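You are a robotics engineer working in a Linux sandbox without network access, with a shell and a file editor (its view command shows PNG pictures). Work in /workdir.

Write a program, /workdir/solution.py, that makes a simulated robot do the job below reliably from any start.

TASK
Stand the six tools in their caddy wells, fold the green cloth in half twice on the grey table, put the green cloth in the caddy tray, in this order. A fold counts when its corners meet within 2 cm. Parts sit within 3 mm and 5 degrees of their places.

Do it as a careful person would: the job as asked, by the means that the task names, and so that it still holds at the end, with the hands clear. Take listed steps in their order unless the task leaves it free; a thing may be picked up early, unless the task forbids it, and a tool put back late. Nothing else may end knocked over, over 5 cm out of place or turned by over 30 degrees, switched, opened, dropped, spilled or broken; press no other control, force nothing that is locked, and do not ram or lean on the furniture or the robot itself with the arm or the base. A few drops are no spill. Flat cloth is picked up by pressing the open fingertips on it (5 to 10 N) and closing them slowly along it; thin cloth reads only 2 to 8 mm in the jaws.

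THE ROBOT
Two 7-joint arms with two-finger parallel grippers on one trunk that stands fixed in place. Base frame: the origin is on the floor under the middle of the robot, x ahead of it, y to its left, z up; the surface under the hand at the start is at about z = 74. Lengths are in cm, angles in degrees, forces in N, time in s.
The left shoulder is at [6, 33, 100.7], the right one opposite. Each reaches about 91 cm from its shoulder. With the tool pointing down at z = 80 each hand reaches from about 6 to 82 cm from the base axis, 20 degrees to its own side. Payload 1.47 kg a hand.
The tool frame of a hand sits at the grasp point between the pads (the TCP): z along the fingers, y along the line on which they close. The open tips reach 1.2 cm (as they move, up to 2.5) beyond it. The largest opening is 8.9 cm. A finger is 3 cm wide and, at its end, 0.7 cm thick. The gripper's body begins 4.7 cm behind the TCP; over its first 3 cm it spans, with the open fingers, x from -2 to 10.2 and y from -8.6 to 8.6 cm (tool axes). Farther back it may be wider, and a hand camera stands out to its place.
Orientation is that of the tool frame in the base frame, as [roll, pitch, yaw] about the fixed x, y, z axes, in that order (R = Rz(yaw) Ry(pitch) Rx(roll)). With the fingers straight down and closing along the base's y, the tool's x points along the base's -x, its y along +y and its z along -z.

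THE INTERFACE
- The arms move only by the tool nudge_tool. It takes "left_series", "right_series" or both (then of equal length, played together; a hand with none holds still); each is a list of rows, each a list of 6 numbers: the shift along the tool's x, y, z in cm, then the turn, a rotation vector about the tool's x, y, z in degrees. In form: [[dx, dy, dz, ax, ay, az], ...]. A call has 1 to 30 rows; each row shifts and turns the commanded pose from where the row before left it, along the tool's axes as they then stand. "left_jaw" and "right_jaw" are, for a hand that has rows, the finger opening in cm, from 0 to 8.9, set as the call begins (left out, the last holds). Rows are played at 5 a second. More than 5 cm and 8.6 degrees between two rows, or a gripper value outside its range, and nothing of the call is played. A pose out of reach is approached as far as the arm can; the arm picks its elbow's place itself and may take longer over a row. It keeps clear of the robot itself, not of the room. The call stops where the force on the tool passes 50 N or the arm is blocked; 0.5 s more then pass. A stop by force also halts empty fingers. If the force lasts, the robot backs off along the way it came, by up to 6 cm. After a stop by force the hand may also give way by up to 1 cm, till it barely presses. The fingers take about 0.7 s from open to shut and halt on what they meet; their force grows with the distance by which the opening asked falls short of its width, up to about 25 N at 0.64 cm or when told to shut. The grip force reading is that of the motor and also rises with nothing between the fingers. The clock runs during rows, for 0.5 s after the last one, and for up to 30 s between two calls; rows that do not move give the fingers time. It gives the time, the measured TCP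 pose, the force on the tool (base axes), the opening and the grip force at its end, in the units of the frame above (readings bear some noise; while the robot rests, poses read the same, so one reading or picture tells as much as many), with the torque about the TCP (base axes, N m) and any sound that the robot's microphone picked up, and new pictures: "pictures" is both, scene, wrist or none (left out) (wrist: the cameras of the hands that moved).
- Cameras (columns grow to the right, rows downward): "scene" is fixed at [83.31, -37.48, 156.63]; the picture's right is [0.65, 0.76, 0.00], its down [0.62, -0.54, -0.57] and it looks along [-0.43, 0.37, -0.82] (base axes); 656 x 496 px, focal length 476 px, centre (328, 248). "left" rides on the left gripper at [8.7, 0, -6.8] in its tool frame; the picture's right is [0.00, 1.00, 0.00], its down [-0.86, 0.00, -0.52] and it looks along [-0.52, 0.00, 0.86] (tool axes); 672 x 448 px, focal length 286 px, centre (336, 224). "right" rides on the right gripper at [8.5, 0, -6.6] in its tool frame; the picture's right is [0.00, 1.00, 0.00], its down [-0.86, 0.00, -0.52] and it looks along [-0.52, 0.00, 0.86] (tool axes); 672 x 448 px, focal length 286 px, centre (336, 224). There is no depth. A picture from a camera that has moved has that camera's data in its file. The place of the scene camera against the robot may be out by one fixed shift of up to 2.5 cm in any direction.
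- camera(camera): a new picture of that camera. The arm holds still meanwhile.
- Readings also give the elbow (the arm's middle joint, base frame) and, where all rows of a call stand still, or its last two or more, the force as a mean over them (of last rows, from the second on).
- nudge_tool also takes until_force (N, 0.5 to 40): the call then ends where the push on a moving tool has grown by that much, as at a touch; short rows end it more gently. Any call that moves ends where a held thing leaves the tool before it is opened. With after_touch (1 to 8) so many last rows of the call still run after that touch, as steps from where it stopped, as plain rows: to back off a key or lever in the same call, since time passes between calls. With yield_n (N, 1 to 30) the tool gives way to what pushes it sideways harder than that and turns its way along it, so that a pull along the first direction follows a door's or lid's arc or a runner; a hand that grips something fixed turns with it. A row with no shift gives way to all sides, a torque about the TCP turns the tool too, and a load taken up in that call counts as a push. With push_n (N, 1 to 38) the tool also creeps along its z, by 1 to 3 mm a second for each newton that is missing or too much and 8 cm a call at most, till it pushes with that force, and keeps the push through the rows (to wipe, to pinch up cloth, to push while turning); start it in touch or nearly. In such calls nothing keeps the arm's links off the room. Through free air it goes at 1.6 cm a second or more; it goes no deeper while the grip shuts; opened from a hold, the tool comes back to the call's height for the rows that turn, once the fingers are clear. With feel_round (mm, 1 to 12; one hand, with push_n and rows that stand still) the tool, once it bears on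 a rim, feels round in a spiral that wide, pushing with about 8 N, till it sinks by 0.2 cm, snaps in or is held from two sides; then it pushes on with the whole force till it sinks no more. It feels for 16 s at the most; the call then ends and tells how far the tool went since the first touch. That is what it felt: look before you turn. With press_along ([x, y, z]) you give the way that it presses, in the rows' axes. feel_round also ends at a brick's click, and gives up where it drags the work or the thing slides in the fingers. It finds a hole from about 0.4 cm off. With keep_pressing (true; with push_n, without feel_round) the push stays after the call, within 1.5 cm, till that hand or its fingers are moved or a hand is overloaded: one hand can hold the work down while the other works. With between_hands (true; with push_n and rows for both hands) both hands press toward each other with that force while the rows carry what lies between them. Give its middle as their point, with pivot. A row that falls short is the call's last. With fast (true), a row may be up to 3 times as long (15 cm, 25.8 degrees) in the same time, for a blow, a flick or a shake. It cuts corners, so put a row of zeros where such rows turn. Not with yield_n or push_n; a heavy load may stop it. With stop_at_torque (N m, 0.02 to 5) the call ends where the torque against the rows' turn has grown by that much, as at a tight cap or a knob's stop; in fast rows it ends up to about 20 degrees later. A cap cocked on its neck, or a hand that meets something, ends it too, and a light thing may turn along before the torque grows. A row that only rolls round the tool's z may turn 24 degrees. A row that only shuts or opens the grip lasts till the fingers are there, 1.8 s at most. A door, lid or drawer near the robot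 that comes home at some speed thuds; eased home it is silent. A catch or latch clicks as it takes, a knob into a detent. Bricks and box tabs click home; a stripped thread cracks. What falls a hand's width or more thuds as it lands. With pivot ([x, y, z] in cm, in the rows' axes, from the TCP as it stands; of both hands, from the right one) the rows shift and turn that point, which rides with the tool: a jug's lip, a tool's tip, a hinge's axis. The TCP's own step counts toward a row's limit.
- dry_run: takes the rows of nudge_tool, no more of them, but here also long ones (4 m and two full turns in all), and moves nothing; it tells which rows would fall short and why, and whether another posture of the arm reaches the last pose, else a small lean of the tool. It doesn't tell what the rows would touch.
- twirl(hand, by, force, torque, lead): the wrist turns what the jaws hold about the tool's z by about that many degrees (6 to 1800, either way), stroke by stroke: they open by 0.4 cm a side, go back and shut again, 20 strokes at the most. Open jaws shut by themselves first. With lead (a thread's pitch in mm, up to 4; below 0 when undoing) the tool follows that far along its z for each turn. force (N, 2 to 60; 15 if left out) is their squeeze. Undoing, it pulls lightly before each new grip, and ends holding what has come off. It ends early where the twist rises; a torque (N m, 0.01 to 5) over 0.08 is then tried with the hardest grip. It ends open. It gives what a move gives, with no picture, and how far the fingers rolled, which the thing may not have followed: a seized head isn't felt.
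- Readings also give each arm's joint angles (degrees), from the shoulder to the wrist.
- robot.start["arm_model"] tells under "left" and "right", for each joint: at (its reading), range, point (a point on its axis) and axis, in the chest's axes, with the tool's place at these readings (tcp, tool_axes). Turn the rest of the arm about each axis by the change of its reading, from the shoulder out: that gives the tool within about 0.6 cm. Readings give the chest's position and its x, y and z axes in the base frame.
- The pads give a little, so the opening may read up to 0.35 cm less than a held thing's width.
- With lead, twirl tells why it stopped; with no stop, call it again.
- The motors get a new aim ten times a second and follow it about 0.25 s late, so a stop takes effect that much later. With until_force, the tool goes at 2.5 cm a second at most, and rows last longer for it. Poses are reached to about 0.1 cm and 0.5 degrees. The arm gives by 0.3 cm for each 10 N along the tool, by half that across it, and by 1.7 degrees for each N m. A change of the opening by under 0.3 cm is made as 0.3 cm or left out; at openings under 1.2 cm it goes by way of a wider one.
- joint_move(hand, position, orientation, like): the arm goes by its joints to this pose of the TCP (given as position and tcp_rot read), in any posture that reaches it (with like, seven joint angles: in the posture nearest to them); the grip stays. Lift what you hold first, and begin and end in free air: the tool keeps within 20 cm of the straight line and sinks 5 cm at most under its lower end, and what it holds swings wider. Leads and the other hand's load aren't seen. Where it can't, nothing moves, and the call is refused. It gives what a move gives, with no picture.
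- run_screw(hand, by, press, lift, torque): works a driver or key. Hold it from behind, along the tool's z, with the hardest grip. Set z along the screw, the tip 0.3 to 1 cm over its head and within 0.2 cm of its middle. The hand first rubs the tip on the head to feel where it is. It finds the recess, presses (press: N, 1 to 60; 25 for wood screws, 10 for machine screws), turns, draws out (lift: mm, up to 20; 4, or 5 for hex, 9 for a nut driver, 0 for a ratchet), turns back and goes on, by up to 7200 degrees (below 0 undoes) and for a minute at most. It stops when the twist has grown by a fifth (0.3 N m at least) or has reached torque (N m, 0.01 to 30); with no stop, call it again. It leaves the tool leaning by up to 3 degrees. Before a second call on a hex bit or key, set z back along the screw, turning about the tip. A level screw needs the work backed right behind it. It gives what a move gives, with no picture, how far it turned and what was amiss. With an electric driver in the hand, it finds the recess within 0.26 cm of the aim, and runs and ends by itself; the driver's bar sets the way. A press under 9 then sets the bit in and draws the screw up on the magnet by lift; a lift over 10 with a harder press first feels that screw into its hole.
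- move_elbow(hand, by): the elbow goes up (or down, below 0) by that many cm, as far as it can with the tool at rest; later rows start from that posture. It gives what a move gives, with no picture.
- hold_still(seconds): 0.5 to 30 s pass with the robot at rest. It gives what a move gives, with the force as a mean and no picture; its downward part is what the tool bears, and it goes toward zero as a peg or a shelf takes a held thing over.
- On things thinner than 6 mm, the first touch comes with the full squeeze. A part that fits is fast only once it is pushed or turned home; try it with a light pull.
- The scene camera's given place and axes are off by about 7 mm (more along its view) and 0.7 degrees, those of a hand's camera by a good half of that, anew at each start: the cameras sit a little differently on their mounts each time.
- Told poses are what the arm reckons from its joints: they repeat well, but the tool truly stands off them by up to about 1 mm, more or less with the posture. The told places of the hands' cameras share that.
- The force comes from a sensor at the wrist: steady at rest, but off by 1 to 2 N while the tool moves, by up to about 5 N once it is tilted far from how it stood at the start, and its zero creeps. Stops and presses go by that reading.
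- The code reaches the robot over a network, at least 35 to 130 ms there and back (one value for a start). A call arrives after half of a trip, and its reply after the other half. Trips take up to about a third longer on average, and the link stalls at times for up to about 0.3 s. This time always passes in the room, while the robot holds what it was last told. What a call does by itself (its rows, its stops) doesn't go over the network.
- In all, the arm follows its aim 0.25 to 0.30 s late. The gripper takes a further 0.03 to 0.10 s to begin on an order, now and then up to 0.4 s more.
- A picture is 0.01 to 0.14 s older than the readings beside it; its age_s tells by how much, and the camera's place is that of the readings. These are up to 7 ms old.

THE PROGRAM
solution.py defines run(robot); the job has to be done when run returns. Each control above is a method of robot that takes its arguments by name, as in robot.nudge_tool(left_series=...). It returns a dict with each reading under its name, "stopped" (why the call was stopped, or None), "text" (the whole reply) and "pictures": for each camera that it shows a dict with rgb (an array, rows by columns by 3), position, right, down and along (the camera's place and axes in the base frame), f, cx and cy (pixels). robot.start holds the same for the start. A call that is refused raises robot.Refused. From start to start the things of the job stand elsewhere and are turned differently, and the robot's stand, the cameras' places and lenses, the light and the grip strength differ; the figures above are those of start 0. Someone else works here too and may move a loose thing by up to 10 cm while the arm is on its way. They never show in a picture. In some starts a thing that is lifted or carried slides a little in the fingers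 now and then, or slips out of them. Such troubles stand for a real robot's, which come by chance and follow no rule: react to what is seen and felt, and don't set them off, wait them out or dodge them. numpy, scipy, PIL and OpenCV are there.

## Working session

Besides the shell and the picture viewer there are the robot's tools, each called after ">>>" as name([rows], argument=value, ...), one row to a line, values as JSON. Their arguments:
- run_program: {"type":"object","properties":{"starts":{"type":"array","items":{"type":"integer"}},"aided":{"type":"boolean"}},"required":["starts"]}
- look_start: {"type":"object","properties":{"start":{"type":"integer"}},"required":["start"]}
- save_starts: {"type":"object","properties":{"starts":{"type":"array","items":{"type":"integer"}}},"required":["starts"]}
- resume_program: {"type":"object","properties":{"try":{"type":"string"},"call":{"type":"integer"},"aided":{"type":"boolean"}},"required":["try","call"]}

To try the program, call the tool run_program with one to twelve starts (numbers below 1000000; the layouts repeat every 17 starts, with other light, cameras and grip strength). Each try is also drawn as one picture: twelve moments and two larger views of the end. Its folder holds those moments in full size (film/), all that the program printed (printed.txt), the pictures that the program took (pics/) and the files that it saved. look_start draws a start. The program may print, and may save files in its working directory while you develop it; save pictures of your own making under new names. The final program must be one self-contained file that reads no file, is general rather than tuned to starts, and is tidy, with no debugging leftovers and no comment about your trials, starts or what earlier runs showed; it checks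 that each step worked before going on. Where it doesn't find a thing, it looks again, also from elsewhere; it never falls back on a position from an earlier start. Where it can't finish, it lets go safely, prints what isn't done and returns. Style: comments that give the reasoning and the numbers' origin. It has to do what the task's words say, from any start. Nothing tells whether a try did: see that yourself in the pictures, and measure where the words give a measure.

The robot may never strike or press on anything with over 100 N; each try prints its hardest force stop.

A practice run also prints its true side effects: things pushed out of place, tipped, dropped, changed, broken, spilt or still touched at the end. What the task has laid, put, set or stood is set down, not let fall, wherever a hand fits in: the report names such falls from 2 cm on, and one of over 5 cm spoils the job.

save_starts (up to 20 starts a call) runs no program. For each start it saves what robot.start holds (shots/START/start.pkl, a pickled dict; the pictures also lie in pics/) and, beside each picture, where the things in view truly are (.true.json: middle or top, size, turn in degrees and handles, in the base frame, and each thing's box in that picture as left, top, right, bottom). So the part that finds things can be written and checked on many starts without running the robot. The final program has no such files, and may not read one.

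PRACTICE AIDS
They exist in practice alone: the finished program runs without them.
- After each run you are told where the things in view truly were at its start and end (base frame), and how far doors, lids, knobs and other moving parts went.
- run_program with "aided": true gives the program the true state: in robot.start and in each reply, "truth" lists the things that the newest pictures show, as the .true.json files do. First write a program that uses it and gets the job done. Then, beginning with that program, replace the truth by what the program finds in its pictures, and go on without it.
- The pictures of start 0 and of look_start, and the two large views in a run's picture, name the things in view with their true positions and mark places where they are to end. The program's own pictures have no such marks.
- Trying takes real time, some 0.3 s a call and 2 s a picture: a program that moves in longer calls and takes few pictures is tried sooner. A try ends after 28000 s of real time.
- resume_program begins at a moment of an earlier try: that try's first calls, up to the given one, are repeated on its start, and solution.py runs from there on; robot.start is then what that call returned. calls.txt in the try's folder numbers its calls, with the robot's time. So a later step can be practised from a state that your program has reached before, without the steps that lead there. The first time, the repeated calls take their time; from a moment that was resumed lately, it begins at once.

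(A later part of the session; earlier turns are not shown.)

```bash
cd /workdir && sed -n 278,520p src/cloth_do.py
```

```text
        self.rise(["right"])

    def feel_edge(self):
        """Touch the table's near edge with the side of the shut fingers, 1.5 cm from their middle.

        It's rounded, so the camera places it to half a centimetre only.
        """
        place = self.place
        before = pose((place.table.near - 4.5, EDGE_Y), TABLE - 1.8, -180)
        way = [in_reach("right", p) for p in place.way_to("right", at_height(before, CLEAR))]
        place.go(right=way + [at_height(before, TABLE + 3)], jaw=0)
        place.go(right=before, step=1.5, until_force=4)
        if self.arms.move(right=before + pose((5, 0), 0, 0), step=0.3, until_force=2):
            raise Setback("I can't feel the table's edge")
        self.edge = self.arms.pose("right")[0] + 1.5
        log('** edge', self.edge, place.table.near, self.arms.force('right'))  # DEV
        place.go(right=[before, at_height(before, TABLE + 5)], step=3)

    def tow(self, outline, way, opening, points, turns):
        """Slide the folded cloth under the right hand from the first point through the others, turned so far at each.

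        Cloth grips cloth better than it does the table, so the layers go as one. The fingers
        stand wide apart along `way`, about the cloth's middle, so that the turn doesn't kink it.
        """
        def room(yaw):
            return min(yaw_room("right", point, yaw + turn) for point, turn in zip(points, turns))

        yaw = max(heading(way) + 90 + 180 * np.arange(-4, 2), key=room)
        self.touch_down({"right": in_reach("right", pose(points[0], TABLE, yaw), 1)}, outline, opening)
        self.arms.stay(["right"], push_n=4)
        z = self.arms.pose("right")[2]
        self.arms.move(right=[pose(point, z, yaw + turn) for point, turn in zip(points[1:], turns[1:])],
                       step=1.2, turn=5, push_n=4)
        self.rise(["right"])

    def take_overhang(self, outline, point, way, layers):
        """Grip by its faces what hangs over the table's edge, with the fingertips at the point and facing `way`.

        The lower finger comes up from under the drooping cloth, and then stays put while the other one closes.
        Returns the hand's yaw, at which its camera keeps off the robot's platform.
        """
        arms, place = self.arms, self.place
        yaw = free_yaw("right", point + 15 * way, heading(way) + 90)[0]

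        def lower_tip_at(on, z, opening=6.0, lean=68):
            along, up = towards(lean - 90), towards(lean)
            on, z = np.array([on, z]) + opening / 2 * up + (TIP - finger_tips(opening)) * along
            return pose(point + on * way, TABLE + z, yaw, lean * way)

        place.go(right=place.way_to("right", lower_tip_at(4, 14, lean=10)), jaw=6, rest=1, look=True)
        self.check_unmoved("right", outline, point + 5 * way)
        place.go(right=[lower_tip_at(-2.5, 8, lean=40), lower_tip_at(-4.5, 1.5)], step=3)
        if not arms.move(right=[lower_tip_at(-4.5, -3), lower_tip_at(-0.2, -3), lower_tip_at(-0.1, -0.1)],
                         step=1.2, until_force=4):
            arms.move(right=[arms.pose("right") - pose(5 * way, 0, 0), lower_tip_at(-5.5, 8, lean=40)], step=2)
            raise Setback("a finger met the table's edge")
        for opening in (3.7, 1.5, 0):
            arms.move(right=lower_tip_at(0, 0, opening), jaw=opening, step=1.2)
        DEV_shot(self, 'gripped %d' % layers)  # DEV
        # Flat layers read 0.13 cm each; a hem that has curled under adds as much again.
        if not 0.09 * layers < arms.gap("right") < 0.18 * layers:
            arms.move(right=lower_tip_at(0, 0.1, 3), jaw=3, step=1.2)
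            arms.move(right=[lower_tip_at(-5, 1, 3), lower_tip_at(-5, 10, 3, 20)], step=2)
            raise Setback("the fingers didn't get all layers flat")
        self.held = {"right": 3.0}
        return yaw


# ---------------------------------------------------------------------------
# Spreading the cloth
#
# Cloth that hangs and is then laid down with a drag lies flat, and its own
# corners trail. So the heap is lifted by two tips and laid, then by the side
# that trailed, till it lies open.
# ---------------------------------------------------------------------------

# A finger that stands on a thick part keeps the other off the cloth, so each try is wider and harder.
ON_A_HEAP = ((3.5, 6), (4.5, 10), (6, 12))
DOG_EAR = 0.95  # a corner that looks so blunt is turned in, by 2 cm or more


class Hold:
    """A way to take the cloth with both hands: at two tips of its outline, or by the straight side between them."""

    def __init__(self, hands, outline, a, b):
        self.hands, self.tips = hands, {"left": a, "right": b}
        self.apart, self.along = dist(a.point, b.point), unit(b.point - a.point)
        self.edge, self.inward = outline.between(a, b)
        bulge = np.abs((self.edge - a.point) @ self.inward).max()
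        self.by_side = 26 < self.apart < CLOTH + 2.5 and bulge < 2.2
        # Best is one whole side of the cloth; a tip that was held last may be only a fold.
        self.worth = 0.15 * min(self.apart, 2 * CLOTH - self.apart)
        self.worth += self.by_side * (2 + 2 * np.exp(-((self.apart - CLOTH) / 2.5) ** 2 - (bulge / 2) ** 2))
        self.worth -= sum(0.7 * min(tip.doubt, 3) + 1.5 * hands.was_held(tip.point) for tip in (a, b))
        if self.by_side and outline.area > 0.85 * CLOTH ** 2:
            # An edge that is turned in opens only where it trails, so the cloth is held across its shorter way.
            self.worth += np.clip(CLOTH - 0.5 - Box(outline.points, self.inward).length, 0, 1.5)

    def plan(self, shift=np.zeros(2)):
        """How easy the harder pinch and both are, and their poses, were the cloth shifted so."""
        find = self.side_pose if self.by_side else self.tip_pose
        merits, poses = zip(*(find(hand, self.tips[hand], self.tips[OTHER[hand]], shift) for hand in HANDS))
        return min(merits), sum(merits), dict(zip(HANDS, poses))

    def tip_pose(self, hand, tip, other, shift):
        """A pinch just inside a tip, best with its crease nearly along the line that halves the tip.

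        A crease across the tip stays in the cloth as a dog-ear, so such a pinch is set deeper.
        """
        options = []
        for turn in (25, -25, 0, 45, -45, 70, -70, 90):
            depth = np.clip(0.6 + 1.9 / np.tan(np.radians(tip.angle / 2)), 2.7 + abs(turn) / 60, 4.3)
            merit, p = self.hands.pinch_pose(hand, tip.point + depth * tip.inward + shift, heading(tip.inward) + 90 + turn,
                                             3.5, other and other.point + 3 * other.inward + shift)
            options.append((merit - 1.5 * ((abs(turn) - 20) / 70) ** 2, p))
        return max(options, key=lambda option: option[0])

    def side_pose(self, hand, tip, other, shift):
        """A pinch that closes along the edge, so that it doesn't turn the edge in, and spares the corner.

        The two are 23 cm apart; a sharp tip is made of two layers and gets the wider berth.
        """
        onward = SIDE[hand] * self.along
        inset = (self.apart - 23) * np.clip(0.5 + (other.angle - tip.angle) / 250, 0.35, 0.65)
        on_edge = self.edge[np.abs((self.edge - tip.point) @ onward - inset) < 1.5].mean(axis=0) + shift
        for depth in (0.8, 1.8):
            merit, p = self.hands.pinch_pose(hand, on_edge + depth * self.inward, heading(onward), 3.2, on_edge + 23 * onward)
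            if np.linalg.norm(p[4:]) < 3 or p[4:] @ self.inward > 0:
                break
        return merit, p


class Spreading:
    def __init__(self, hands):
        self.hands, self.arms = hands, hands.arms
        self.chance = np.random.default_rng(0)
        self.widest, self.luck, self.drags = 0.0, 0.0, 0
        self.allowed = 0.9  # by how much ripples may shorten a side of the open cloth
        self.stroked = []   # how blunt the dog-ear was before each stroke since the last lay

    def lies_open(self, outline, box):
        if outline.area < 0.92 * CLOTH ** 2 or np.abs(box.size - CLOTH).max() > 1.5 or box.misfit > 2.5:
            return False
        _, blunt, sides = box.corners()
        log('   flaw', sides, blunt, self.allowed)  # DEV
        return blunt.max() < DOG_EAR and CLOTH - sides.min() < self.allowed

    def dog_ear(self, outline, box):
        """The bluntest of the corners that trailed, if it's turned in: how blunt, where, and the way into the cloth."""
        if outline.area > 0.85 * CLOTH ** 2 and np.abs(box.size - CLOTH).max() < 4:
            corners, blunt, _ = box.corners()
            for k in np.argsort(-blunt):
                if DOG_EAR <= blunt[k] < 3 and not self.hands.was_held(box.to_base(corners[k])):
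                    return blunt[k], box.to_base(corners[k]), -unit(np.sign(corners[k]) @ box.axes)
        return None

    def step(self, outline, box):
        """Lay the cloth out once more, or first turn out a dog-ear, or bring the cloth to where both hands can."""
        hidden = None
        if ear := self.dog_ear(outline, box):
            blunt, corner, inward = ear
            log('  EAR', blunt, corner, self.stroked)  # DEV
            # One that a stroke leaves as it was lies underneath, where its crease keeps it. The cloth is turned over then.
            if self.stroked and abs(blunt - self.stroked[-1]) < 0.3:
                hidden = corner
            elif len(self.stroked) < 3:
                self.stroked.append(blunt)
                self.hands.stroke_out(outline, corner, inward)
                return
        # Lays that open it no further may keep the same fold in it, so then the choice is varied.
        self.luck = 0.0 if outline.area > self.widest + 30 else min(self.luck + 0.25, 1.5)
        self.widest = max(self.widest, outline.area)
        hold, poses, shift = self.choose(outline, hidden)
        self.drags = self.drags + 1 if shift is not None else 0
        if shift is not None and self.hands.drag(outline, shift):
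            return
        self.stroked = []
        self.allowed = min(self.allowed + 0.2 * (outline.area > 0.92 * CLOTH ** 2), 1.6)
        if shift is not None or hold is None:
            self.fetch(outline)
        else:
            self.lay_out(outline, hold, poses, turn_over=hidden is not None)

    def choose(self, outline, trailing):
        """The hold that promises most, its poses, and the shift that the cloth needs first, if any.

        The point `trailing`, if one is given, should end on the side that trails.
        """
        hands, options = self.hands, []
        on_caddy = hands.place.caddy.outside(outline.points).min() < -3
        for a, b in itertools.permutations([] if on_caddy else outline.corners, 2):
            if dist(a.point, b.point) > 19 and abs(wrap(heading(b.point - a.point) + 100)) < 100:
                hold = Hold(hands, outline, a, b)
                worth = hold.worth + self.luck * self.chance.normal()
                if trailing is not None and hold.by_side and (trailing - a.point) @ hold.inward > CLOTH / 2:
                    worth += 10
                least, ease, poses = hold.plan()
                if least > -4:
                    options.append((worth + ease, hold, poses, None))
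                if ease < -2 and self.drags < 2:
                    shift = hands.shift_into_reach(outline, poses["left"][:2])
                    least, ease, poses = hold.plan(shift)
                    if least > -4 and np.linalg.norm(shift) > 2:
                        options.append((worth + ease - 1.5 - 0.05 * np.linalg.norm(shift), hold, poses, shift))
        for o in sorted(options, key=lambda o: -o[0])[:3]: log('  hold', '%.1f' % o[0], o[1].tips['left'].point, o[1].tips['right'].point, o[1].by_side, '%.1f' % o[1].worth, o[3])  # DEV
        return max(options, key=lambda option: option[0], default=(0, None, None, None))[1:]

    def lay_out(self, outline, hold, poses, turn_over):
        """Hang the cloth taut between the hands and lay it away from the robot or toward it."""
        hands, arms = self.hands, self.arms
        if hold.by_side:
            # The inner fingers would pull the edge taut between them and slip, so it's given slack.
            hands.pinch(poses, outline, ((3.2, 6), (4.2, 8)), slack={hand: 1.2 * SIDE[hand] * hold.along for hand in HANDS})
        else:
            hands.pinch(poses, outline, ON_A_HEAP)
        overhang = 5.2 if hold.by_side else 3.0
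        # Held by a side it's laid the same way up as a rule, else that side stays turned in.
        way = -1 if hold.by_side and (hold.inward @ across(hold.along) > 0) != turn_over else 1
        y = hands.line - overhang
        yaws = hands.lift_side_by_side(hands.start + (4 if way > 0 else 22), y, TABLE + 35, 0.5 if hold.by_side else 2)
        wide = arms.pose("right")
        wide[1] = y - 44
        arms.move(right=wide, step=0.35, until_force=1.5)
        hands.check_grip()
        apart = dist(arms.pose("left")[:3], arms.pose("right")[:3]) - 0.6
        # Held along a side it hangs 30 cm deep, held across (38 cm apart) 22 cm. Then it
        # will lie as a triangle, and the left hand has to get at its corner again.
        hang = np.interp(apart, (31, 38), (29.5, 23))
        way = -1 if apart > 28.5 else way
        log('STRETCH', apart, arms.gap('left'), arms.gap('right'), way, 'side' if hold.by_side else 'tips', 'FLIP' * turn_over)  # DEV
        x = hands.start + (hang + 4) * (way > 0)
        path = [(-hang - 4, hang + 2), (-hang - 1, hang - 1), (-hang / 2, hang / 2 - 0.5), (0, 3.3)]
        ends = {"left": np.array([x, y]), "right": np.array([x, y - apart])}
        hands.lay(ends, yaws, way * AHEAD, [(on, TABLE + z, 0) for on, z in path], step=2.5)
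        # Each corner sticks down out of its pinch. It's set down with a move toward the other hand, so that it's laid outward.
        landing = ((2, {"left": 0.8, "right": 3.3}), (0, {"left": 0.6, "right": 0.6}))
        hands.carry(**{hand: [in_reach(hand, pose(ends[hand] + sway * RIGHT, TABLE + z[hand], yaws[hand])) for sway, z in landing]
                       for hand in HANDS}, step=1)
        hands.press_open(3, {hand: 1.5 * way * AHEAD - SIDE[hand] * (overhang - 2.7) * RIGHT for hand in HANDS})
        hands.where, hands.laid_at = np.array([x - way * hang / 2, y - apart / 2]), x

    def fetch(self, outline):
        """With the right hand alone, lift the cloth by a tip and draw it out toward the left hand."""
```

```bash
cd /workdir && cat src/motion.py src/work.py
```

```text
import itertools

import cv2
import numpy as np
from scipy import ndimage
from scipy.optimize import least_squares, minimize
from scipy.spatial.transform import Rotation

# ---------------------------------------------------------------------------
# Moving the hands
#
# A pose is [x, y, z, yaw, lean_x, lean_y]: the place of the shut fingertips,
# the hand's turn about the vertical (0: camera toward the robot, fingers
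# closing along y) and the degrees by which the fingers point toward +x and +y.
# ---------------------------------------------------------------------------

HANDS = ("left", "right")
SHOULDER = {"left": np.array([6.0, 33.0, 100.7]), "right": np.array([6.0, -33.0, 100.7])}
SIDE = {"left": 1, "right": -1}
OTHER = {"left": "right", "right": "left"}
TIP = 2.5    # the shut fingertips lie this far beyond the TCP
OPEN = 8.9   # the largest opening


class Setback(Exception):
    """An attempt failed; it's worth a new look and another one."""


class GiveUp(Exception):
    """A step can't be finished; the text says why."""


def unit(v):
    v = np.asarray(v, float)
    return v / (np.linalg.norm(v) + 1e-12)


def heading(v):
    return np.degrees(np.arctan2(v[1], v[0]))


def towards(degrees):
    return np.array([np.cos(np.radians(degrees)), np.sin(np.radians(degrees))])


def across(v):
    """v turned a quarter to the left."""
    return np.array([-v[1], v[0]])


def wrap(degrees, period=360.0):
    return (degrees + period / 2) % period - period / 2


def dist(a, b):
    return float(np.linalg.norm(np.asarray(a) - np.asarray(b)))


def pose(xy, z, yaw, lean=(0.0, 0.0)):
    return np.array([xy[0], xy[1], z, yaw, lean[0], lean[1]], float)


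def at_height(p, z):
    return pose(p, z, p[3], p[4:])


def axes(p):
    """The tool's axes (columns) at a pose."""
    lean = Rotation.from_rotvec([p[5], -p[4], 0.0], degrees=True)
    return (lean * Rotation.from_euler("z", p[3], degrees=True)).as_matrix() @ np.diag([-1.0, 1.0, -1.0])


def wrist(p):
    """From the arm model: the wrist lies 24.7 cm behind the TCP."""
    return p[:3] - (TIP + 24.7) * axes(p)[:, 2]


def reach_left_over(hand, p):
    """How much farther (cm) the arm could stretch at this pose.

    The wrist's joint stands 7.6 cm off the tool's axis and comes at most 64.9 cm from the shoulder.
    """
    z = axes(p)[:, 2]
    to_shoulder = SHOULDER[hand] - wrist(p)
    along = to_shoulder @ z
    return 64.9 - np.hypot(along, np.linalg.norm(to_shoulder - along * z) - 7.6)


def middle_yaw(hand, xy):
    """The yaw at which the last joint is in the middle of its range: the camera points away along the arm."""
    return heading(np.asarray(xy[:2]) - SHOULDER[hand][:2]) + SIDE[hand] * 180


def yaw_room(hand, xy, yaw):
    """How many degrees the last joint is from its nearer stop."""
    return 180 - abs(yaw - middle_yaw(hand, xy))


def free_yaw(hand, xy, yaw):
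    """The yaw, give or take full turns, as the last joint can do it, and its room."""
    yaw = middle_yaw(hand, xy) + wrap(yaw - middle_yaw(hand, xy))
    return yaw, yaw_room(hand, xy, yaw)


def in_reach(hand, p, spare=2.5):
    """The pose, leant no more than the arm needs to get there.

    Nearer than 24 cm to the shoulder the wrist would straighten out and might flip over.
    """
    outward = unit(p[:2] - SHOULDER[hand][:2]) * (1 if reach_left_over(hand, p) < spare else -1)
    for lean in range(0, 42, 2):
        q = pose(p, p[2], p[3], p[4:] + lean * outward)
        if reach_left_over(hand, q) >= spare and dist(wrist(q), SHOULDER[hand]) >= 24:
            break
    return q


def finger_tips(opening):
    """How far the fingertips lie beyond the TCP: the fingers swing back as they open."""
    return np.interp(opening, (2, 4, 6, OPEN), (TIP, 2.4, 2.1, 1.2))


def hand_boxes(opening):
    """Boxes round one half of the hand, in tool axes from the shut fingertips: (least, most).

    Finger, its root, its knuckle, the body with the camera, and the wrist.
    """
    half, tip = opening / 2, finger_tips(opening) - TIP
    return np.array([[(-1.5, half, -7), (1.5, half + 1.3, tip)],
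                     [(-1.7, half, -7), (1.7, half + 2.5, tip - 3.6)],
                     [(-2.0, half, -7), (2.0, half + 4.1, tip - 5.2)],
                     [(-2.0, 0, -30), (10.2, 5.0, -7)],
                     [(-5.0, 0, -30), (5.0, 5.0, -10)]])


def hand_clearance(p, opening, balls):
    """The least distance from the hand to the balls (x, y, z, radius)."""
    local = (balls[:, :3] - p[:3]) @ axes(p)
    local[:, 1] = np.abs(local[:, 1])
    boxes = hand_boxes(opening)[:, :, None]
    outside = np.maximum(np.maximum(boxes[:, 0] - local, local - boxes[:, 1]), 0)
    return np.min(np.linalg.norm(outside, axis=2) - balls[:, 3], initial=9.0)


def aimed(target, z, yaw, tilt=0.0, off=14.0):
    """The pose, with the fingertips at z, whose camera sees the target `off` degrees from the tool's axis."""
    p = pose((0, 0), z, yaw, -tilt * towards(yaw))
    camera = axes(p) @ (8.6, 0, -6.7 - TIP)
    ray = axes(p) @ (-np.sin(np.radians(off)), 0, np.cos(np.radians(off)))
    p[:2] = np.asarray(target[:2]) - camera[:2] - ray[:2] * (target[2] - z - camera[2]) / ray[2]
    return p


class Arms:
    """Both arms, moved by poses in the base frame."""

    def __init__(self, robot):
        self.robot = robot
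        self.reading = robot.start

    def call(self, control, **arguments):
        self.reading = getattr(self.robot, control)(**arguments)
        return self.reading

    def tool_axes(self, hand):
        return Rotation.from_euler("xyz", self.reading[hand + "_tcp_rot"], degrees=True).as_matrix()

    def tcp(self, hand):
        return np.array(self.reading[hand + "_position"], float)

    def gap(self, hand):
        return self.reading[hand + "_finger_gap"]

    def force(self, hand):
        return np.array(self.reading[hand + "_force"], float)

    def pose(self, hand):
        R = self.tool_axes(hand)
        lean = unit(R[:2, 2]) * np.degrees(np.arccos(np.clip(-R[2, 2], -1, 1)))
        upright = Rotation.from_rotvec([-lean[1], lean[0], 0.0], degrees=True).as_matrix() @ R
        # The last joint reads 180 less than the hand's turn against the arm, which tells the full turns.
        tip = self.tcp(hand) + TIP * R[:, 2]
        arm = heading(tip[:2] - SHOULDER[hand][:2])
        rough = arm + SIDE[hand] * (self.reading[hand + "_joint angles"][6] + 180)
        return pose(tip, tip[2], rough + wrap(heading(-upright[:2, 0]) - rough), lean)

    def move(self, step=4.0, turn=8.0, jaw=None, rest=0, look=False, **options):
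        """Take the hands (left=, right=: a pose or a list of poses) along their ways together.

        A row is at most `step` cm and `turn` degrees long; `rest` rows stand
        still at the end. Returns whether the move ran to its end.
        """
        ways = {h: np.vstack([self.pose(h), options.pop(h)]) for h in HANDS if h in options}
        legs = np.max([self._leg_rows(way, step, turn) for way in ways.values()], axis=0)
        marks = np.r_[0.0, np.cumsum(np.maximum(legs, 1e-3))]
        count = int(np.ceil(marks[-1]))
        times = np.linspace(0, marks[-1], count + 1)
        if step > 1.5 and "until_force" not in options:
            # A short first and last row keep held things from swinging and the arm from lagging.
            count += 1
            times = np.r_[0.0, (np.arange(1, count) - 0.5) / (count - 1), 1.0] * marks[-1]
        rows = {}
        for hand, way in ways.items():
            poses = np.column_stack([np.interp(times, marks, column) for column in way.T])
            rows[hand] = [self._row(a, b) for a, b in zip(poses, poses[1:])] + [[0.0] * 6] * rest
        for first in range(0, count + rest, 30):
            arguments = dict(options)
            for hand in rows:
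                arguments[hand + "_series"] = rows[hand][first:first + 30]
                opening = jaw.get(hand) if isinstance(jaw, dict) else jaw
                if opening is not None and first == 0:
                    arguments[hand + "_jaw"] = float(opening)
            if look and first + 30 >= count + rest:
                arguments["pictures"] = "wrist"
            if self.call("nudge_tool", **arguments)["stopped"]:
                return False
        return True

    def stay(self, hands, rows=1, jaw=None, **options):
        """Rows that stand still: for the fingers, for pressing or for a mean of the force."""
        for hand in hands:
            options[hand + "_series"] = [[0.0] * 6] * rows
            if jaw is not None:
                options[hand + "_jaw"] = float(jaw)
        return not self.call("nudge_tool", **options)["stopped"]

    @staticmethod
    def _leg_rows(way, step, turn):
        change = np.diff(way, axis=0)
        angle = np.abs(change[:, 3]) + np.linalg.norm(change[:, 4:], axis=1)
        return np.maximum(np.linalg.norm(change[:, :3], axis=1) / step, angle / turn)

    @staticmethod
    def _row(a, b):
        Ra, Rb = axes(a), axes(b)
        shift = Ra.T @ ((b[:3] - TIP * Rb[:, 2]) - (a[:3] - TIP * Ra[:, 2]))
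        return [float(v) for v in np.r_[shift, Rotation.from_matrix(Ra.T @ Rb).as_rotvec(degrees=True)]]


# ---------------------------------------------------------------------------
# The workplace: what is known of the things, and how to look at them
# ---------------------------------------------------------------------------

CLEAR = 88.0  # fingertips at this height pass over the tallest tool (85.2) and any heap of cloth
PARKED = {"left": pose((30, 45), 104, 120), "right": pose((33, -47), 104, -150)}


class Workplace:
    def __init__(self, robot):
        self.arms = Arms(robot)
        self.mount = {hand: np.zeros(6) for hand in HANDS}
        self.table = Table()
        self.caddy = None
        self.tools = the_tools()

    def go(self, **move):
        """A move that is meant to touch nothing."""
        if not self.arms.move(**move):
            raise Setback(self.arms.reading["stopped"])
        for hand in HANDS:
            if hand in move and dist(self.arms.pose(hand)[:3], np.atleast_2d(move[hand])[-1, :3]) > 2.5:
                raise Setback(f"the {hand} arm doesn't get there")

    def way_to(self, hand, p):
        """The way to a pose: up, over and down."""
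        here = self.arms.pose(hand)
        if dist(here[:2], p[:2]) < 1.5 and abs(here[3] - p[3]) < 10:
            return [p]
        up = at_height(here, max(here[2], CLEAR))
        if SIDE[hand] * here[1] < -15:
            up[0] = max(up[0], 33)  # straight up it would meet the other arm's shoulder
        return [up, at_height(p, max(p[2], CLEAR)), p]

    def park(self, hand):
        if dist(self.arms.pose(hand)[:3], PARKED[hand][:3]) > 3:
            self.go(**{hand: self.way_to(hand, PARKED[hand])})

    def by_joints(self, hand, p):
        """Go to a pose in free air by the joints, so as to end with the elbow up and every joint far from its stops."""
        R = axes(p)
        like = [heading(p[:2] - SHOULDER[hand][:2]), 0, 0, 110, 0, 75, SIDE[hand] * (p[3] - middle_yaw(hand, p))]
        try:
            self.arms.call("joint_move", hand=hand, position=(p[:3] - TIP * R[:, 2]).tolist(), like=[float(a) for a in like],
                           orientation=Rotation.from_matrix(R).as_euler("xyz", degrees=True).tolist())
        except self.arms.robot.Refused as refusal:
            log('** refused', refusal)  # DEV
            self.go(**{hand: p}, step=3)

    def raise_elbow(self, hand):
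        """Bring the elbow up while the hand stays where it is."""
        self.arms.call("move_elbow", hand=hand, by=40)
        if abs(self.arms.reading[hand + "_joint angles"][2]) > 50:
            self.by_joints(hand, self.arms.pose(hand))

    def straighten(self, hand, anyway=False):
        """Untwist an arm whose upper arm or wrist has rolled over, which cramps it."""
        joints, p = self.arms.reading[hand + "_joint angles"], self.arms.pose(hand)
        if anyway or abs(joints[2]) > 95 or joints[5] < -20:
            away = p[:2] - SHOULDER[hand][:2]
            out = SHOULDER[hand][:2] + np.clip(np.linalg.norm(away), 36, 62) * unit(away)
            self.arms.move(**{hand: [pose(out, max(p[2], CLEAR), p[3]), pose(out, CLEAR + 12, p[3])]}, step=3)
            if self.arms.pose(hand)[2] > CLEAR + 6:
                self.by_joints(hand, pose((42, 36 * SIDE[hand]), 104, 180 * SIDE[hand]))

    def view(self, hand):
        """The picture that the hand's camera took at the end of the last move."""
        view = View(self.arms.reading["pictures"][hand], self.mount[hand])
        view.hide_fingers(self.arms.pose(hand)[:3], self.arms.tool_axes(hand), self.arms.gap(hand))
        return view

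    def look(self, hand, p, jaw=OPEN):
        self.go(**{hand: self.way_to(hand, in_reach(hand, p))}, jaw=jaw, rest=1, look=True)
        return self.view(hand)

    def find_caddy(self):
        """Look for the caddy, first where the left hand works best, then round that."""
        self.park("right")
        for target in ((46, 7), (46, -12), (46, 26), (62, 7), (34, 7), (46, 7)):
            view = self.look("left", aimed((*target, RIM), 109, 180, tilt=14))
            score, caddy = spot_caddy(view)
            log('spot', score, caddy and caddy.place)  # DEV
            if score > 0.42:
                self.caddy = caddy
                self.table.add(view, caddy)
                return
        raise GiveUp("I can't find the caddy")

    def calibrate(self, hand):
        """Find how the camera sits on the hand, from the caddy's edges as seen from all round.

        Its told place is off by more than the 1 mm of play that a tool has in its well.
        """
        for _ in range(4):
            self.park(OTHER[hand])
            wells = on_level(self.caddy.to_base((0, 7)), RIM)
            arm = heading(wells[:2] - SHOULDER[hand][:2])
            views, edges, caddies = [], [], []
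            for turn, z, tilt, aside in ((70, 92, 0, 0), (180, 101, 20, 7), (180, 92, 0, -7), (290, 92, 0, 0)):
                yaw = arm + SIDE[hand] * turn
                view = self.look(hand, aimed(wells + on_level(aside * towards(yaw + 90), 0), z, yaw, tilt))
                score, caddy = spot_caddy(view, self.caddy)
                if score < 0.3:
                    break
                self.table.add(view, caddy)
                caddy, found, _ = trace_caddy(view, caddy, np.zeros(6), 2.0)
                views.append(view), edges.append(found), caddies.append(caddy)
            else:
                caddy, mount, share = fit_caddy(views, edges, caddies[-1], np.zeros(6), 2.0)
                log('calibrated', hand, caddy.place, mount, share, self.table.near, self.table.left)  # DEV
                # Under half of the edges fit if the caddy was moved between the views.
                if share > 0.45:
                    self.caddy, self.mount[hand] = caddy, mount
                    return
            self.find_caddy()
        raise GiveUp("I can't see the caddy's edges well enough")

    def follow_caddy(self, hand, views):
        """Where the views show the caddy, if it's still near its known place."""
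        mount, caddy = self.mount[hand], self.caddy
        for _ in range(2):
            traced = [trace_caddy(view, caddy, mount, 0.01) for view in views]
            caddy, _, share = fit_caddy(views, [edges for _, edges, _ in traced], traced[0][0], mount, 0.01)
            score = np.mean([edge_score(view, caddy) for view in views])
            log('follow', caddy.place, share, score)  # DEV
            if share > 0.4 and score > 0.35:
                return caddy
            caddy = spot_caddy(views[0])[1] or self.caddy
        return None
```

```bash
cd /workdir && cat src/tool_do.py src/tool_see.py
```

```text
# ---------------------------------------------------------------------------
# Standing the tools in their wells
# ---------------------------------------------------------------------------

class ToolWork:
    def __init__(self, place):
        self.place, self.arms, self.tools = place, place.arms, place.tools
        self.hand = "left"

    def others(self, tool):
        return [other for other in self.tools if other is not tool and other.foot is not None]

    def obstacles(self, tool):
        return np.vstack([np.zeros((0, 4))] + [other.balls() for other in self.others(tool)])

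    def in_well(self, tool):
        return tool.foot is not None and tool.standing() and dist(tool.foot[:2], self.place.caddy.well(tool.well)) < 0.5

    def take_hand(self, *points):
        """Work with the hand whose arm is about half stretched (48 cm) at the points; keep it if in doubt."""
        def strain(hand):
            return max(abs(dist(xy[:2], SHOULDER[hand][:2]) - 48) for xy in points)

        if strain(self.hand) > max(17, strain(OTHER[self.hand])):
            self.hand = OTHER[self.hand]
        self.place.park(OTHER[self.hand])
        return self.hand

    def look_down(self, xy):
        """Two views of a place, 16 cm apart, so that what one tool hides in one shows in the other."""
        hand = self.take_hand(xy)
        yaw = free_yaw(hand, xy, self.place.caddy.yaw + 90 * round((self.arms.pose(hand)[3] - self.place.caddy.yaw) / 90))[0]
        arm = heading(xy - SHOULDER[hand][:2])
        yaw = arm + SIDE[hand] * np.clip(SIDE[hand] * (yaw - arm), 60, 300)
        return [self.place.look(hand, aimed(on_level(xy + aside * towards(yaw + 90), RIM), 100, yaw, off=20))
                for aside in (-8, 8)]

    def survey(self):
        """Bring the places of the caddy and of all tools up to date."""
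        place = self.place
        views = self.look_down(place.caddy.middle)
        caddy = place.follow_caddy(self.hand, views)
        if caddy is None:
            place.find_caddy()
            views = self.look_down(place.caddy.middle)
            caddy = place.follow_caddy(self.hand, views)
        if caddy is None:
            raise Setback("I lost sight of the caddy")
        for tool in self.tools:
            if tool.foot is not None and place.caddy.outside(tool.foot[:2]) < 0:
                tool.foot = on_level(caddy.to_base(place.caddy.to_own(tool.foot[:2])), tool.foot[2])
        place.caddy = caddy
        for tool in self.tools:
            self.locate(tool, views, 12)
        for side in ((0, -20), (16, -4), (-16, -4), (0, 20)):
            missing = [tool for tool in self.tools if tool.foot is None]
            if missing:
                views = self.look_down(caddy.to_base(side))
                for tool in missing:
                    self.locate(tool, views, 30)

    def locate(self, tool, views, reach):
        """Look for the tool where it was and, if it isn't there, all over the views."""
        caddy, match = self.place.caddy, Match(tool, views, self.others(tool))
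        fit = (0.0, None, UP)
        if self.in_well(tool) and match.likeness(tool.foot, UP, tool.sunk) > 0.6 * tool.usual:
            return
        if tool.foot is not None and tool.standing():
            fit = match.upright(tool.foot[:2], caddy)
        log('  locate', tool.name, fit[0], fit[1], *DEV_truth(self, tool))  # DEV
        if fit[0] < tool.usual - 0.15:
            fit = max(fit, match.search(caddy, self.place.table, reach), key=lambda fit: fit[0])
            log('  search', tool.name, *fit)  # DEV
        _, tool.foot, tool.axis = fit if fit[0] > 0.7 * tool.usual else (0.0, None, UP)
        tool.sunk = caddy.sunk(tool.foot) if tool.foot is not None and tool.standing() else 0.0

    def grip_yaws(self, tool, hand, feet, opening):
        """A yaw at each of two places of the tool's foot, with room round the fingers, and as like as can be.

        The arm's own small errors cancel if the hand doesn't turn in between.
        """
        balls, yaws = self.obstacles(tool), SIDE[hand] * np.arange(-60, 400, 7.5)
        merits = []
        for foot in feet:
            arm = heading(foot[:2] - SHOULDER[hand][:2])
            room = np.array([hand_clearance(pose(foot, foot[2] + tool.grip, yaw), opening, balls) for yaw in yaws])
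            merits.append(np.minimum(room, 1.2) - 0.1 * np.maximum(np.abs(SIDE[hand] * (yaws - arm) - 180) - 130, 0)
                          - 0.0005 * np.abs(yaws - self.arms.pose(hand)[3]))
        merit = merits[0][:, None] + merits[1] - 0.008 * np.abs(yaws[:, None] - yaws)
        first, second = np.unravel_index(merit.argmax(), merit.shape)
        log('yaws', yaws[first], yaws[second], merits[0][first], merits[1][second])  # DEV
        return yaws[first], yaws[second]

    def low_way(self, tool, start, end):
        """The lowest way for the held tool between two poses that clears the other tools by 0.7 cm."""
        balls = self.obstacles(tool)
        vias = [(start[:2] + end[:2]) / 2] + [self.place.caddy.to_base((u, w)) for u in range(-8, 9, 2) for w in range(-12, 10, 3)]
        vias.sort(key=lambda via: dist(start[:2], via) + dist(via, end[:2]))
        all_known = len(self.others(tool)) == len(self.tools) - 1
        for z in RIM + tool.grip + np.arange(1.5, 10 * all_known, 2.0):
            for via in vias:
                way = np.array([at_height(start, z), pose(via, z, (start[3] + end[3]) / 2), at_height(end, z)])
                poses = [a + t * (b - a) for a, b in zip(way, way[1:]) for t in np.linspace(0, 1, 12)]
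                low = balls[balls[:, 2] > z - tool.grip - 0.7]
                if all(np.all(np.linalg.norm(low[:, :2] - p[:2], axis=1) > tool.radius + 0.9)
                       and hand_clearance(p, 2 * tool.radius, balls) > 0.5 for p in poses):
                    return list(way)
        return [at_height(p, CLEAR + tool.grip) for p in (start, end)]

    def sight_well(self, tool, hand, yaw):
        """The well's middle, seen from the same pose over it as the tool will be: the camera's errors cancel."""
        place = self.place
        view = place.look(hand, pose(place.caddy.well(tool.well), CLEAR, yaw))
        for other in self.others(tool):
            other.blot(view, view.clear)
        caddy = place.follow_caddy(hand, [view])
        if caddy is None or dist(caddy.well(tool.well), place.caddy.well(tool.well)) > 0.8:
            raise Setback("the caddy isn't where it was")
        log('  well', place.caddy.well(tool.well), caddy.well(tool.well), well_middle(view, caddy, tool.well))  # DEV
        return well_middle(view, caddy, tool.well)

    def pick(self, tool, hand, yaw, opening):
        """Take the standing tool from above."""
        place, arms = self.place, self.arms
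        # Look again from above it and from round it: it may have been moved while the hand came.
        for z in (CLEAR, tool.foot[2] + tool.grip):
            p = pose(tool.foot, z, yaw)
            if z == CLEAR:
                place.go(**{hand: place.way_to(hand, p)}, jaw=opening, rest=1, look=True)
            else:
                place.go(**{hand: [at_height(p, CLEAR - 1), p]}, step=1.5, until_force=4, rest=1, look=True)
            if dist(arms.pose(hand)[:3], p[:3]) > 0.4:
                raise Setback("the hand doesn't get to the " + tool.name)
            match = Match(tool, [place.view(hand)], self.others(tool))
            likeness, foot, _ = match.adjust(tool.foot, UP, np.eye(3)[:2], sunk=tool.sunk)
            log('  pick', z, likeness, foot, foot - tool.foot, *DEV_truth(self, tool))  # DEV
            if likeness < tool.usual * (0.75 if z == CLEAR else 0.5) or dist(foot, tool.foot) > 0.7:
                raise Setback("the " + tool.name + " isn't where it was")
            if z == CLEAR:
                tool.foot = foot
        arms.stay([hand], jaw=max(2 * tool.radius - 1.5, 0), pictures="wrist")
        if not self.holding(tool, hand):
            raise Setback("the fingers missed the " + tool.name)

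    def holding(self, tool, hand):
        """The blower's rubber gives by up to 1 cm; empty fingers shut 1.5 cm further than the tool is wide."""
        return -1.25 < self.arms.gap(hand) - 2 * tool.radius < 0.5

    def in_hand(self, tool, hand, foot, along):
        """Where the last picture shows the held tool's foot (tool axes), if it has moved along that axis only."""
        R, tips = self.arms.tool_axes(hand), self.arms.pose(hand)[:3]
        match = Match(tool, [self.place.view(hand)])
        for step in (0.6, 0.2):
            likeness, found, _ = match.adjust(tips + R @ foot, -R[:, 2], [R[:, along]], step=step)
            foot = (found - tips) @ R
        log('  in hand', likeness, foot - (0, 0, tool.grip), 'tips', tips, *DEV_truth(self, tool))  # DEV
        if likeness < 0.4 or not self.holding(tool, hand):
            raise Setback("the " + tool.name + " isn't in the hand")
        return foot

    def seat(self, tool, hand, over, below):
        """Lower the tool, whose foot is `below` the fingertips, into the well under the pose `over`."""
        arms = self.arms

        def seated():
            log('  depth', arms.pose(hand)[2] - below - FLOOR)  # DEV
            return arms.pose(hand)[2] - below < FLOOR + 0.8

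        # The chamfer leads the foot in from 0.2 cm off. The light caddy would be dragged along by
        # a tool that slid on its rim, so the tool is lifted between the places that are tried.
        for shift in [np.zeros(2), *(0.25 * towards(np.array([0, 180, 60, 240, 120, 300])).T)]:
            p = pose(over[:2] + shift, RIM + below + 0.5, over[3])
            self.place.go(**{hand: [at_height(arms.pose(hand), max(arms.pose(hand)[2], p[2])), p]}, step=1)
            arms.move(**{hand: at_height(p, FLOOR + tool.grip - 0.7)}, step=0.2, until_force=3)
            if not seated():
                arms.call("nudge_tool", **{hand + "_series": [[0, 0, 0.02, 0, 0, 0]] * 10}, push_n=6, yield_n=1)
            if seated():
                return True
        return False

    def stand(self, tool):
        """Take one standing tool to its well."""
        place, arms = self.place, self.arms
        well = on_level(place.caddy.well(tool.well), FLOOR)
        hand, opening = self.take_hand(tool.foot, well), 2 * tool.radius + 1.6
        yaws = self.grip_yaws(tool, hand, (tool.foot, well), opening)
        well[:2] = self.sight_well(tool, hand, yaws[1])
        self.pick(tool, hand, yaws[0], opening)
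        foot = self.in_hand(tool, hand, np.array([0, 0, tool.grip]), along=0)
        way = self.low_way(tool, pose(tool.foot, 0, yaws[0]), pose(well, 0, yaws[1]))
        place.go(**{hand: way}, step=2, rest=1, look=True)
        below = np.clip(self.in_hand(tool, hand, foot, along=2)[2], tool.grip, tool.grip + 1.5)
        if self.seat(tool, hand, way[-1], below):
            tool.foot, tool.sunk = well, RIM - FLOOR
        else:
            # It sits askew in the fingers or the caddy has moved: stand it where it stood and begin anew.
            place.go(**{hand: [at_height(p, p[2] + below - tool.grip) for p in way[::-1]]}, step=2)
            arms.move(**{hand: at_height(way[0], tool.foot[2] + below - 1)}, step=0.3, until_force=3)
        self.let_go(hand)

    def let_go(self, hand):
        """Open just enough to clear the tool, and not its neighbours, and rise."""
        arms = self.arms
        arms.stay([hand], jaw=min(arms.gap(hand) + 2, OPEN))
        arms.move(**{hand: at_height(arms.pose(hand), max(arms.pose(hand)[2], CLEAR))}, step=2)

    def run(self):
        tries = {tool: 0 for tool in self.tools}
        for _ in range(12):
            try:
                self.survey()
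                to_do = [tool for tool in self.tools if not self.in_well(tool) and tool.foot is not None and tool.standing()]
                if not to_do:
                    break
                tool = min(to_do, key=lambda tool: tries[tool] // 3)
                tries[tool] += 1
                log('==', tool.name)  # DEV
                self.stand(tool)
            except Setback as setback:
                print('setback', str(setback)[-60:], self.arms.robot.n)  # DEV
                log('SETBACK', setback)  # DEV
                self.let_go(self.hand)
        print([tool.name for tool in self.tools if not self.in_well(tool)])


# ---------------------------------------------------------------------------
# Seeing the tools
# ---------------------------------------------------------------------------

UP = np.array([0.0, 0.0, 1.0])


class Tool:
    """A round tool, known by its colour and its profile (both measured in close views).

    `profile` lists (height, radius, whether the piece from there up has the
    tool's colour); `hue` and `spread` are in degrees; `vivid` is the colour's
    saturation; `usual` is the likeness that a clear view of it gives; `grip`
    is how far above the foot the fingertips take it.
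    """

    def __init__(self, name, well, hue, spread, vivid, usual, grip, profile):
        self.name, self.well, self.usual, self.grip = name, well, usual, grip
        self.hue, self.spread, self.vivid = hue, spread, vivid
        self.heights, self.radii, self.coloured = np.array(profile, float).T
        self.radius, self.length = self.radii.max(), self.heights[-1]
        self.foot, self.axis = None, UP
        self.sunk = 0.0  # how much of it a well hides

    def standing(self):
        return self.axis[2] > 0.9

    def balls(self, foot=None, axis=None):
        """Balls (x, y, z, radius) that fill the tool's outline: a row of rings of small ones."""
        foot, axis = (self.foot, self.axis) if foot is None else (foot, axis)
        heights = np.linspace(0.2, self.length - 0.2, int(self.length / 0.6))
        points = self.rings(foot, axis, heights, np.interp(heights, self.heights, self.radii) - 0.2, 30)
        return np.c_[points.reshape(-1, 3), np.full(points.size // 3, 0.25)]

    @staticmethod
    def rings(foot, axis, heights, radii, step):
        side = unit(np.cross(axis, (0.6, 0.8, 0.0) if abs(axis[2]) > 0.7 else UP))
        ring = towards(np.arange(0, 360, step)).T @ np.array([side, np.cross(axis, side)])
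        return foot + heights[:, None, None] * axis + radii[:, None, None] * ring

    def colour_map(self, view):
        """1 where a pixel has the tool's colour and 0 where not."""
        if self.name not in view.maps:
            hue, saturation, value = cv2.split(cv2.cvtColor(view.rgb, cv2.COLOR_RGB2HSV))
            vivid = saturation * value / (value + 0.05) / self.vivid
            vivid = np.clip(np.minimum(1.6 * vivid - 0.4, 7 - 4 * vivid), 0, 1)
            near = np.clip(3 - 2 * np.abs(wrap(hue - self.hue)) / self.spread, 0, 1)
            view.maps[self.name] = cv2.GaussianBlur(vivid * near, (0, 0), 0.8)
        return view.maps[self.name]

    def draw(self, view, foot, axis, corner, size, sunk):
        """The tool's coloured pieces as the view would show them, in a window of the picture."""
        rings = self.rings(foot, axis, np.maximum(self.heights, sunk), self.radii, 12)
        # Drawn three times as fine, with four more bits for the corners' places.
        pixels = np.clip((view.pixels(rings) - corner + 1 / 3) * 48, -1e6, 1e6).astype(np.int32)
        canvas = np.zeros((3 * size[1], 3 * size[0]), np.uint8)
        level = (view.origin - foot) @ axis
        for k in np.argsort(-np.abs(self.heights[1:] + self.heights[:-1] - 2 * level)):
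            if self.heights[k + 1] > sunk:
                hull = cv2.convexHull(pixels[k:k + 2].reshape(-1, 2))
                cv2.fillConvexPoly(canvas, hull, 255 * int(self.coloured[k]), 8, 4)
        return cv2.resize(canvas, tuple(size), interpolation=cv2.INTER_AREA).astype(np.float32) / 255

    def blot(self, view, mask):
        """Set the mask to 0 where the view shows this tool."""
        rings = self.rings(self.foot, self.axis, np.maximum(self.heights, self.sunk), self.radii + 0.15, 20)
        pixels = np.clip(view.pixels(rings), -3000, 3000).astype(np.int32)
        for k in range(len(pixels) - 1):
            cv2.fillConvexPoly(mask, cv2.convexHull(pixels[k:k + 2].reshape(-1, 2)), 0.0)


def the_tools():
    """The six tools, those of the wells' far row first: so each can be carried low to its well."""
    return [
        Tool("putty pot", 5, 41, 9, 0.7, 0.95, 2.9, [(0, 2.4, 1), (4.0, 2.4, 1), (4.0, 2.5, 1), (5.0, 2.5, 1)]),
        Tool("screen spray", 3, 165, 24, 0.45, 0.86, 4.4,
             [(0, 1.5, 0), (2.8, 1.5, 1), (6.2, 1.5, 0), (7.0, 1.5, 0), (7.6, 0.92, 1), (10.2, 0.92, 1)]),
        Tool("air blower", 4, 219, 15, 0.62, 0.93, 4.1,
             [(0, 1.7, 1), (0.7, 2.0, 1), (4.6, 2.0, 1), (5.9, 1.6, 1), (6.8, 0.65, 0), (10.8, 0.22, 0)]),
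        Tool("lens fluid bottle", 0, 21, 11, 0.55, 0.7, 2.7,
             [(0, 0.75, 1), (2.3, 0.8, 0), (3.6, 0.8, 1), (3.9, 0.8, 1), (4.3, 0.56, 0), (4.9, 0.56, 0),
              (6.1, 0.35, 0)]),
        Tool("red lens brush", 1, 2, 7, 0.56, 0.85, 3.4,
             [(0, 0.92, 1), (5.5, 1.0, 1), (5.6, 0.82, 1), (6.2, 0.82, 0), (8.2, 1.0, 0), (8.9, 0.7, 0)]),
        Tool("swab tube", 2, 344, 11, 0.38, 0.8, 4.6, [(0, 1.28, 1), (7.2, 1.28, 0), (8.2, 1.3, 0)])]


class Match:
    """One tool against its colour in some views, leaving out the fingers and the other tools."""

    def __init__(self, tool, views, others=()):
        self.tool, self.views = tool, views
        self.masks = [view.clear.copy() for view in views]
        for other in others:
            for view, mask in zip(views, self.masks):
                other.blot(view, mask)

    def likeness_near(self, foot, axis, sunk=0.0):
        """A function that tells the likeness (1 at best) for poses within about 1 cm of this one."""
        tool, windows = self.tool, []
        ends = foot + np.outer((0, tool.length), axis)
        box = (ends[:, None] + (tool.radius + 1) * np.vstack([np.eye(3), -np.eye(3)])).reshape(-1, 3)
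        for view, mask in zip(self.views, self.masks):
            corner = np.clip(view.pixels(box).min(axis=0), 0, view.size).astype(int)
            end = np.clip(view.pixels(box).max(axis=0), 0, view.size).astype(int)
            if min(end - corner) > 4:
                window = slice(corner[1], end[1]), slice(corner[0], end[0])
                windows.append((view, corner, end - corner, mask[window], (tool.colour_map(view) * mask)[window]))

        def likeness(foot, axis):
            both, either = 0.0, 20.0  # a few pixels alone are no match
            for view, corner, size, mask, colour in windows:
                drawn = tool.draw(view, foot, axis, corner, size, sunk)
                both += 2 * float((drawn * colour).sum())
                either += float((drawn * mask).sum() + colour.sum())
            return both / either
        return likeness

    def likeness(self, foot, axis, sunk=0.0):
        return self.likeness_near(foot, axis, sunk)(foot, axis)

    def adjust(self, foot, axis, shifts, turns=(), step=0.3, sunk=0.0):
        """Shift the tool along `shifts` and turn it about `turns` till it fits best: likeness, foot, axis."""
        likeness, half = self.likeness_near(foot, axis, sunk), self.tool.length / 2
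        basis = np.array([np.r_[v, 0, 0, 0] for v in shifts] + [np.r_[0, 0, 0, v] for v in turns], float)

        def moved(amounts):
            change = amounts @ basis
            turned = Rotation.from_rotvec(change[3:] / half).apply(axis)
            return foot + change[:3] + (axis - turned) * half, turned

        start = np.zeros(len(basis))
        options = {"initial_simplex": np.vstack([start, step * np.eye(len(basis))]), "xatol": 0.01, "fatol": 1e-3,
                   "maxfev": 60 * len(basis)}
        fit = minimize(lambda amounts: -likeness(*moved(amounts)), start, method="Nelder-Mead", options=options)
        return (-fit.fun, *moved(fit.x))

    def upright(self, xy, caddy, step=0.3):
        """The best fit of the tool standing near xy."""
        level = caddy.level(xy)
        return self.adjust(on_level(xy, level), UP, np.eye(3)[:2], step=step, sunk=caddy.sunk(xy))

    def lying(self, foot, axis, step=0.3):
        return self.adjust(foot, axis, np.eye(3), (UP, unit(np.cross(UP, axis))), step)

    def spots(self, view, mask):
        """The pixels where the tool's colour stands out most from what is round it."""
        colour = self.tool.colour_map(view) * mask
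        width = view.focal * self.tool.radius / (view.origin[2] - RIM)
        response = cv2.GaussianBlur(colour, (0, 0), 0.6 * width) - cv2.GaussianBlur(colour, (0, 0), 2.5 * width)
        peaks = np.argwhere((response == ndimage.maximum_filter(response, int(2 * width) + 1)) & (response > 0.05))
        return peaks[np.argsort(-response[tuple(peaks.T)])[:4], ::-1]

    def search(self, caddy, table, reach):
        """The best fit on the table within `reach` of the caddy, standing or lying."""
        tool, upright, flat = self.tool, [], []
        marks = np.arange(0.5, tool.length, 1.0)
        marks = marks[tool.coloured[np.searchsorted(tool.heights, marks) - 1] > 0]
        for view, mask in zip(self.views, self.masks):
            places = view.on_plane(4 * np.indices(view.size // 4).transpose(2, 1, 0) + 1.5, TABLE)
            region = np.float32((table.inside(places) > 1) & (caddy.outside(places) < reach))
            for pixel in self.spots(view, mask * cv2.resize(region, tuple(view.size))):
                level = caddy.level(view.on_plane(pixel, RIM))
                upright += [(on_level(view.on_plane(pixel, level + mark), level), UP) for mark in marks]
                middle = on_level(view.on_plane(pixel, level + tool.radius), level + tool.radius)
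                flat += [(middle - np.median(marks) * axis, axis)
                         for axis in on_level(towards(np.arange(0, 360, 20)).T, 0.0)]
        fits = []
        for foot, _ in sorted(upright, key=lambda guess: self.likeness(*guess))[-3:]:
            fits.append(self.upright(self.upright(foot[:2], caddy, step=0.6)[1][:2], caddy))
        if max((fit[0] for fit in fits), default=0.0) < tool.usual - 0.1:
            for foot, axis in sorted(flat, key=lambda guess: self.likeness(*guess))[-4:]:
                likeness, foot, axis = self.lying(*self.lying(foot, axis, step=1.0)[1:])
                # With three more ways to fit, a lying pose has to do a little better.
                if axis[2] < 0.9 and TABLE < foot[2] + axis[2] * tool.length / 2 < RIM + 6:
                    fits.append((likeness - 0.04, foot, axis))
        return max((fit for fit in fits if table.inside(fit[1]) > 0), key=lambda fit: fit[0], default=(0.0, None, UP))
```

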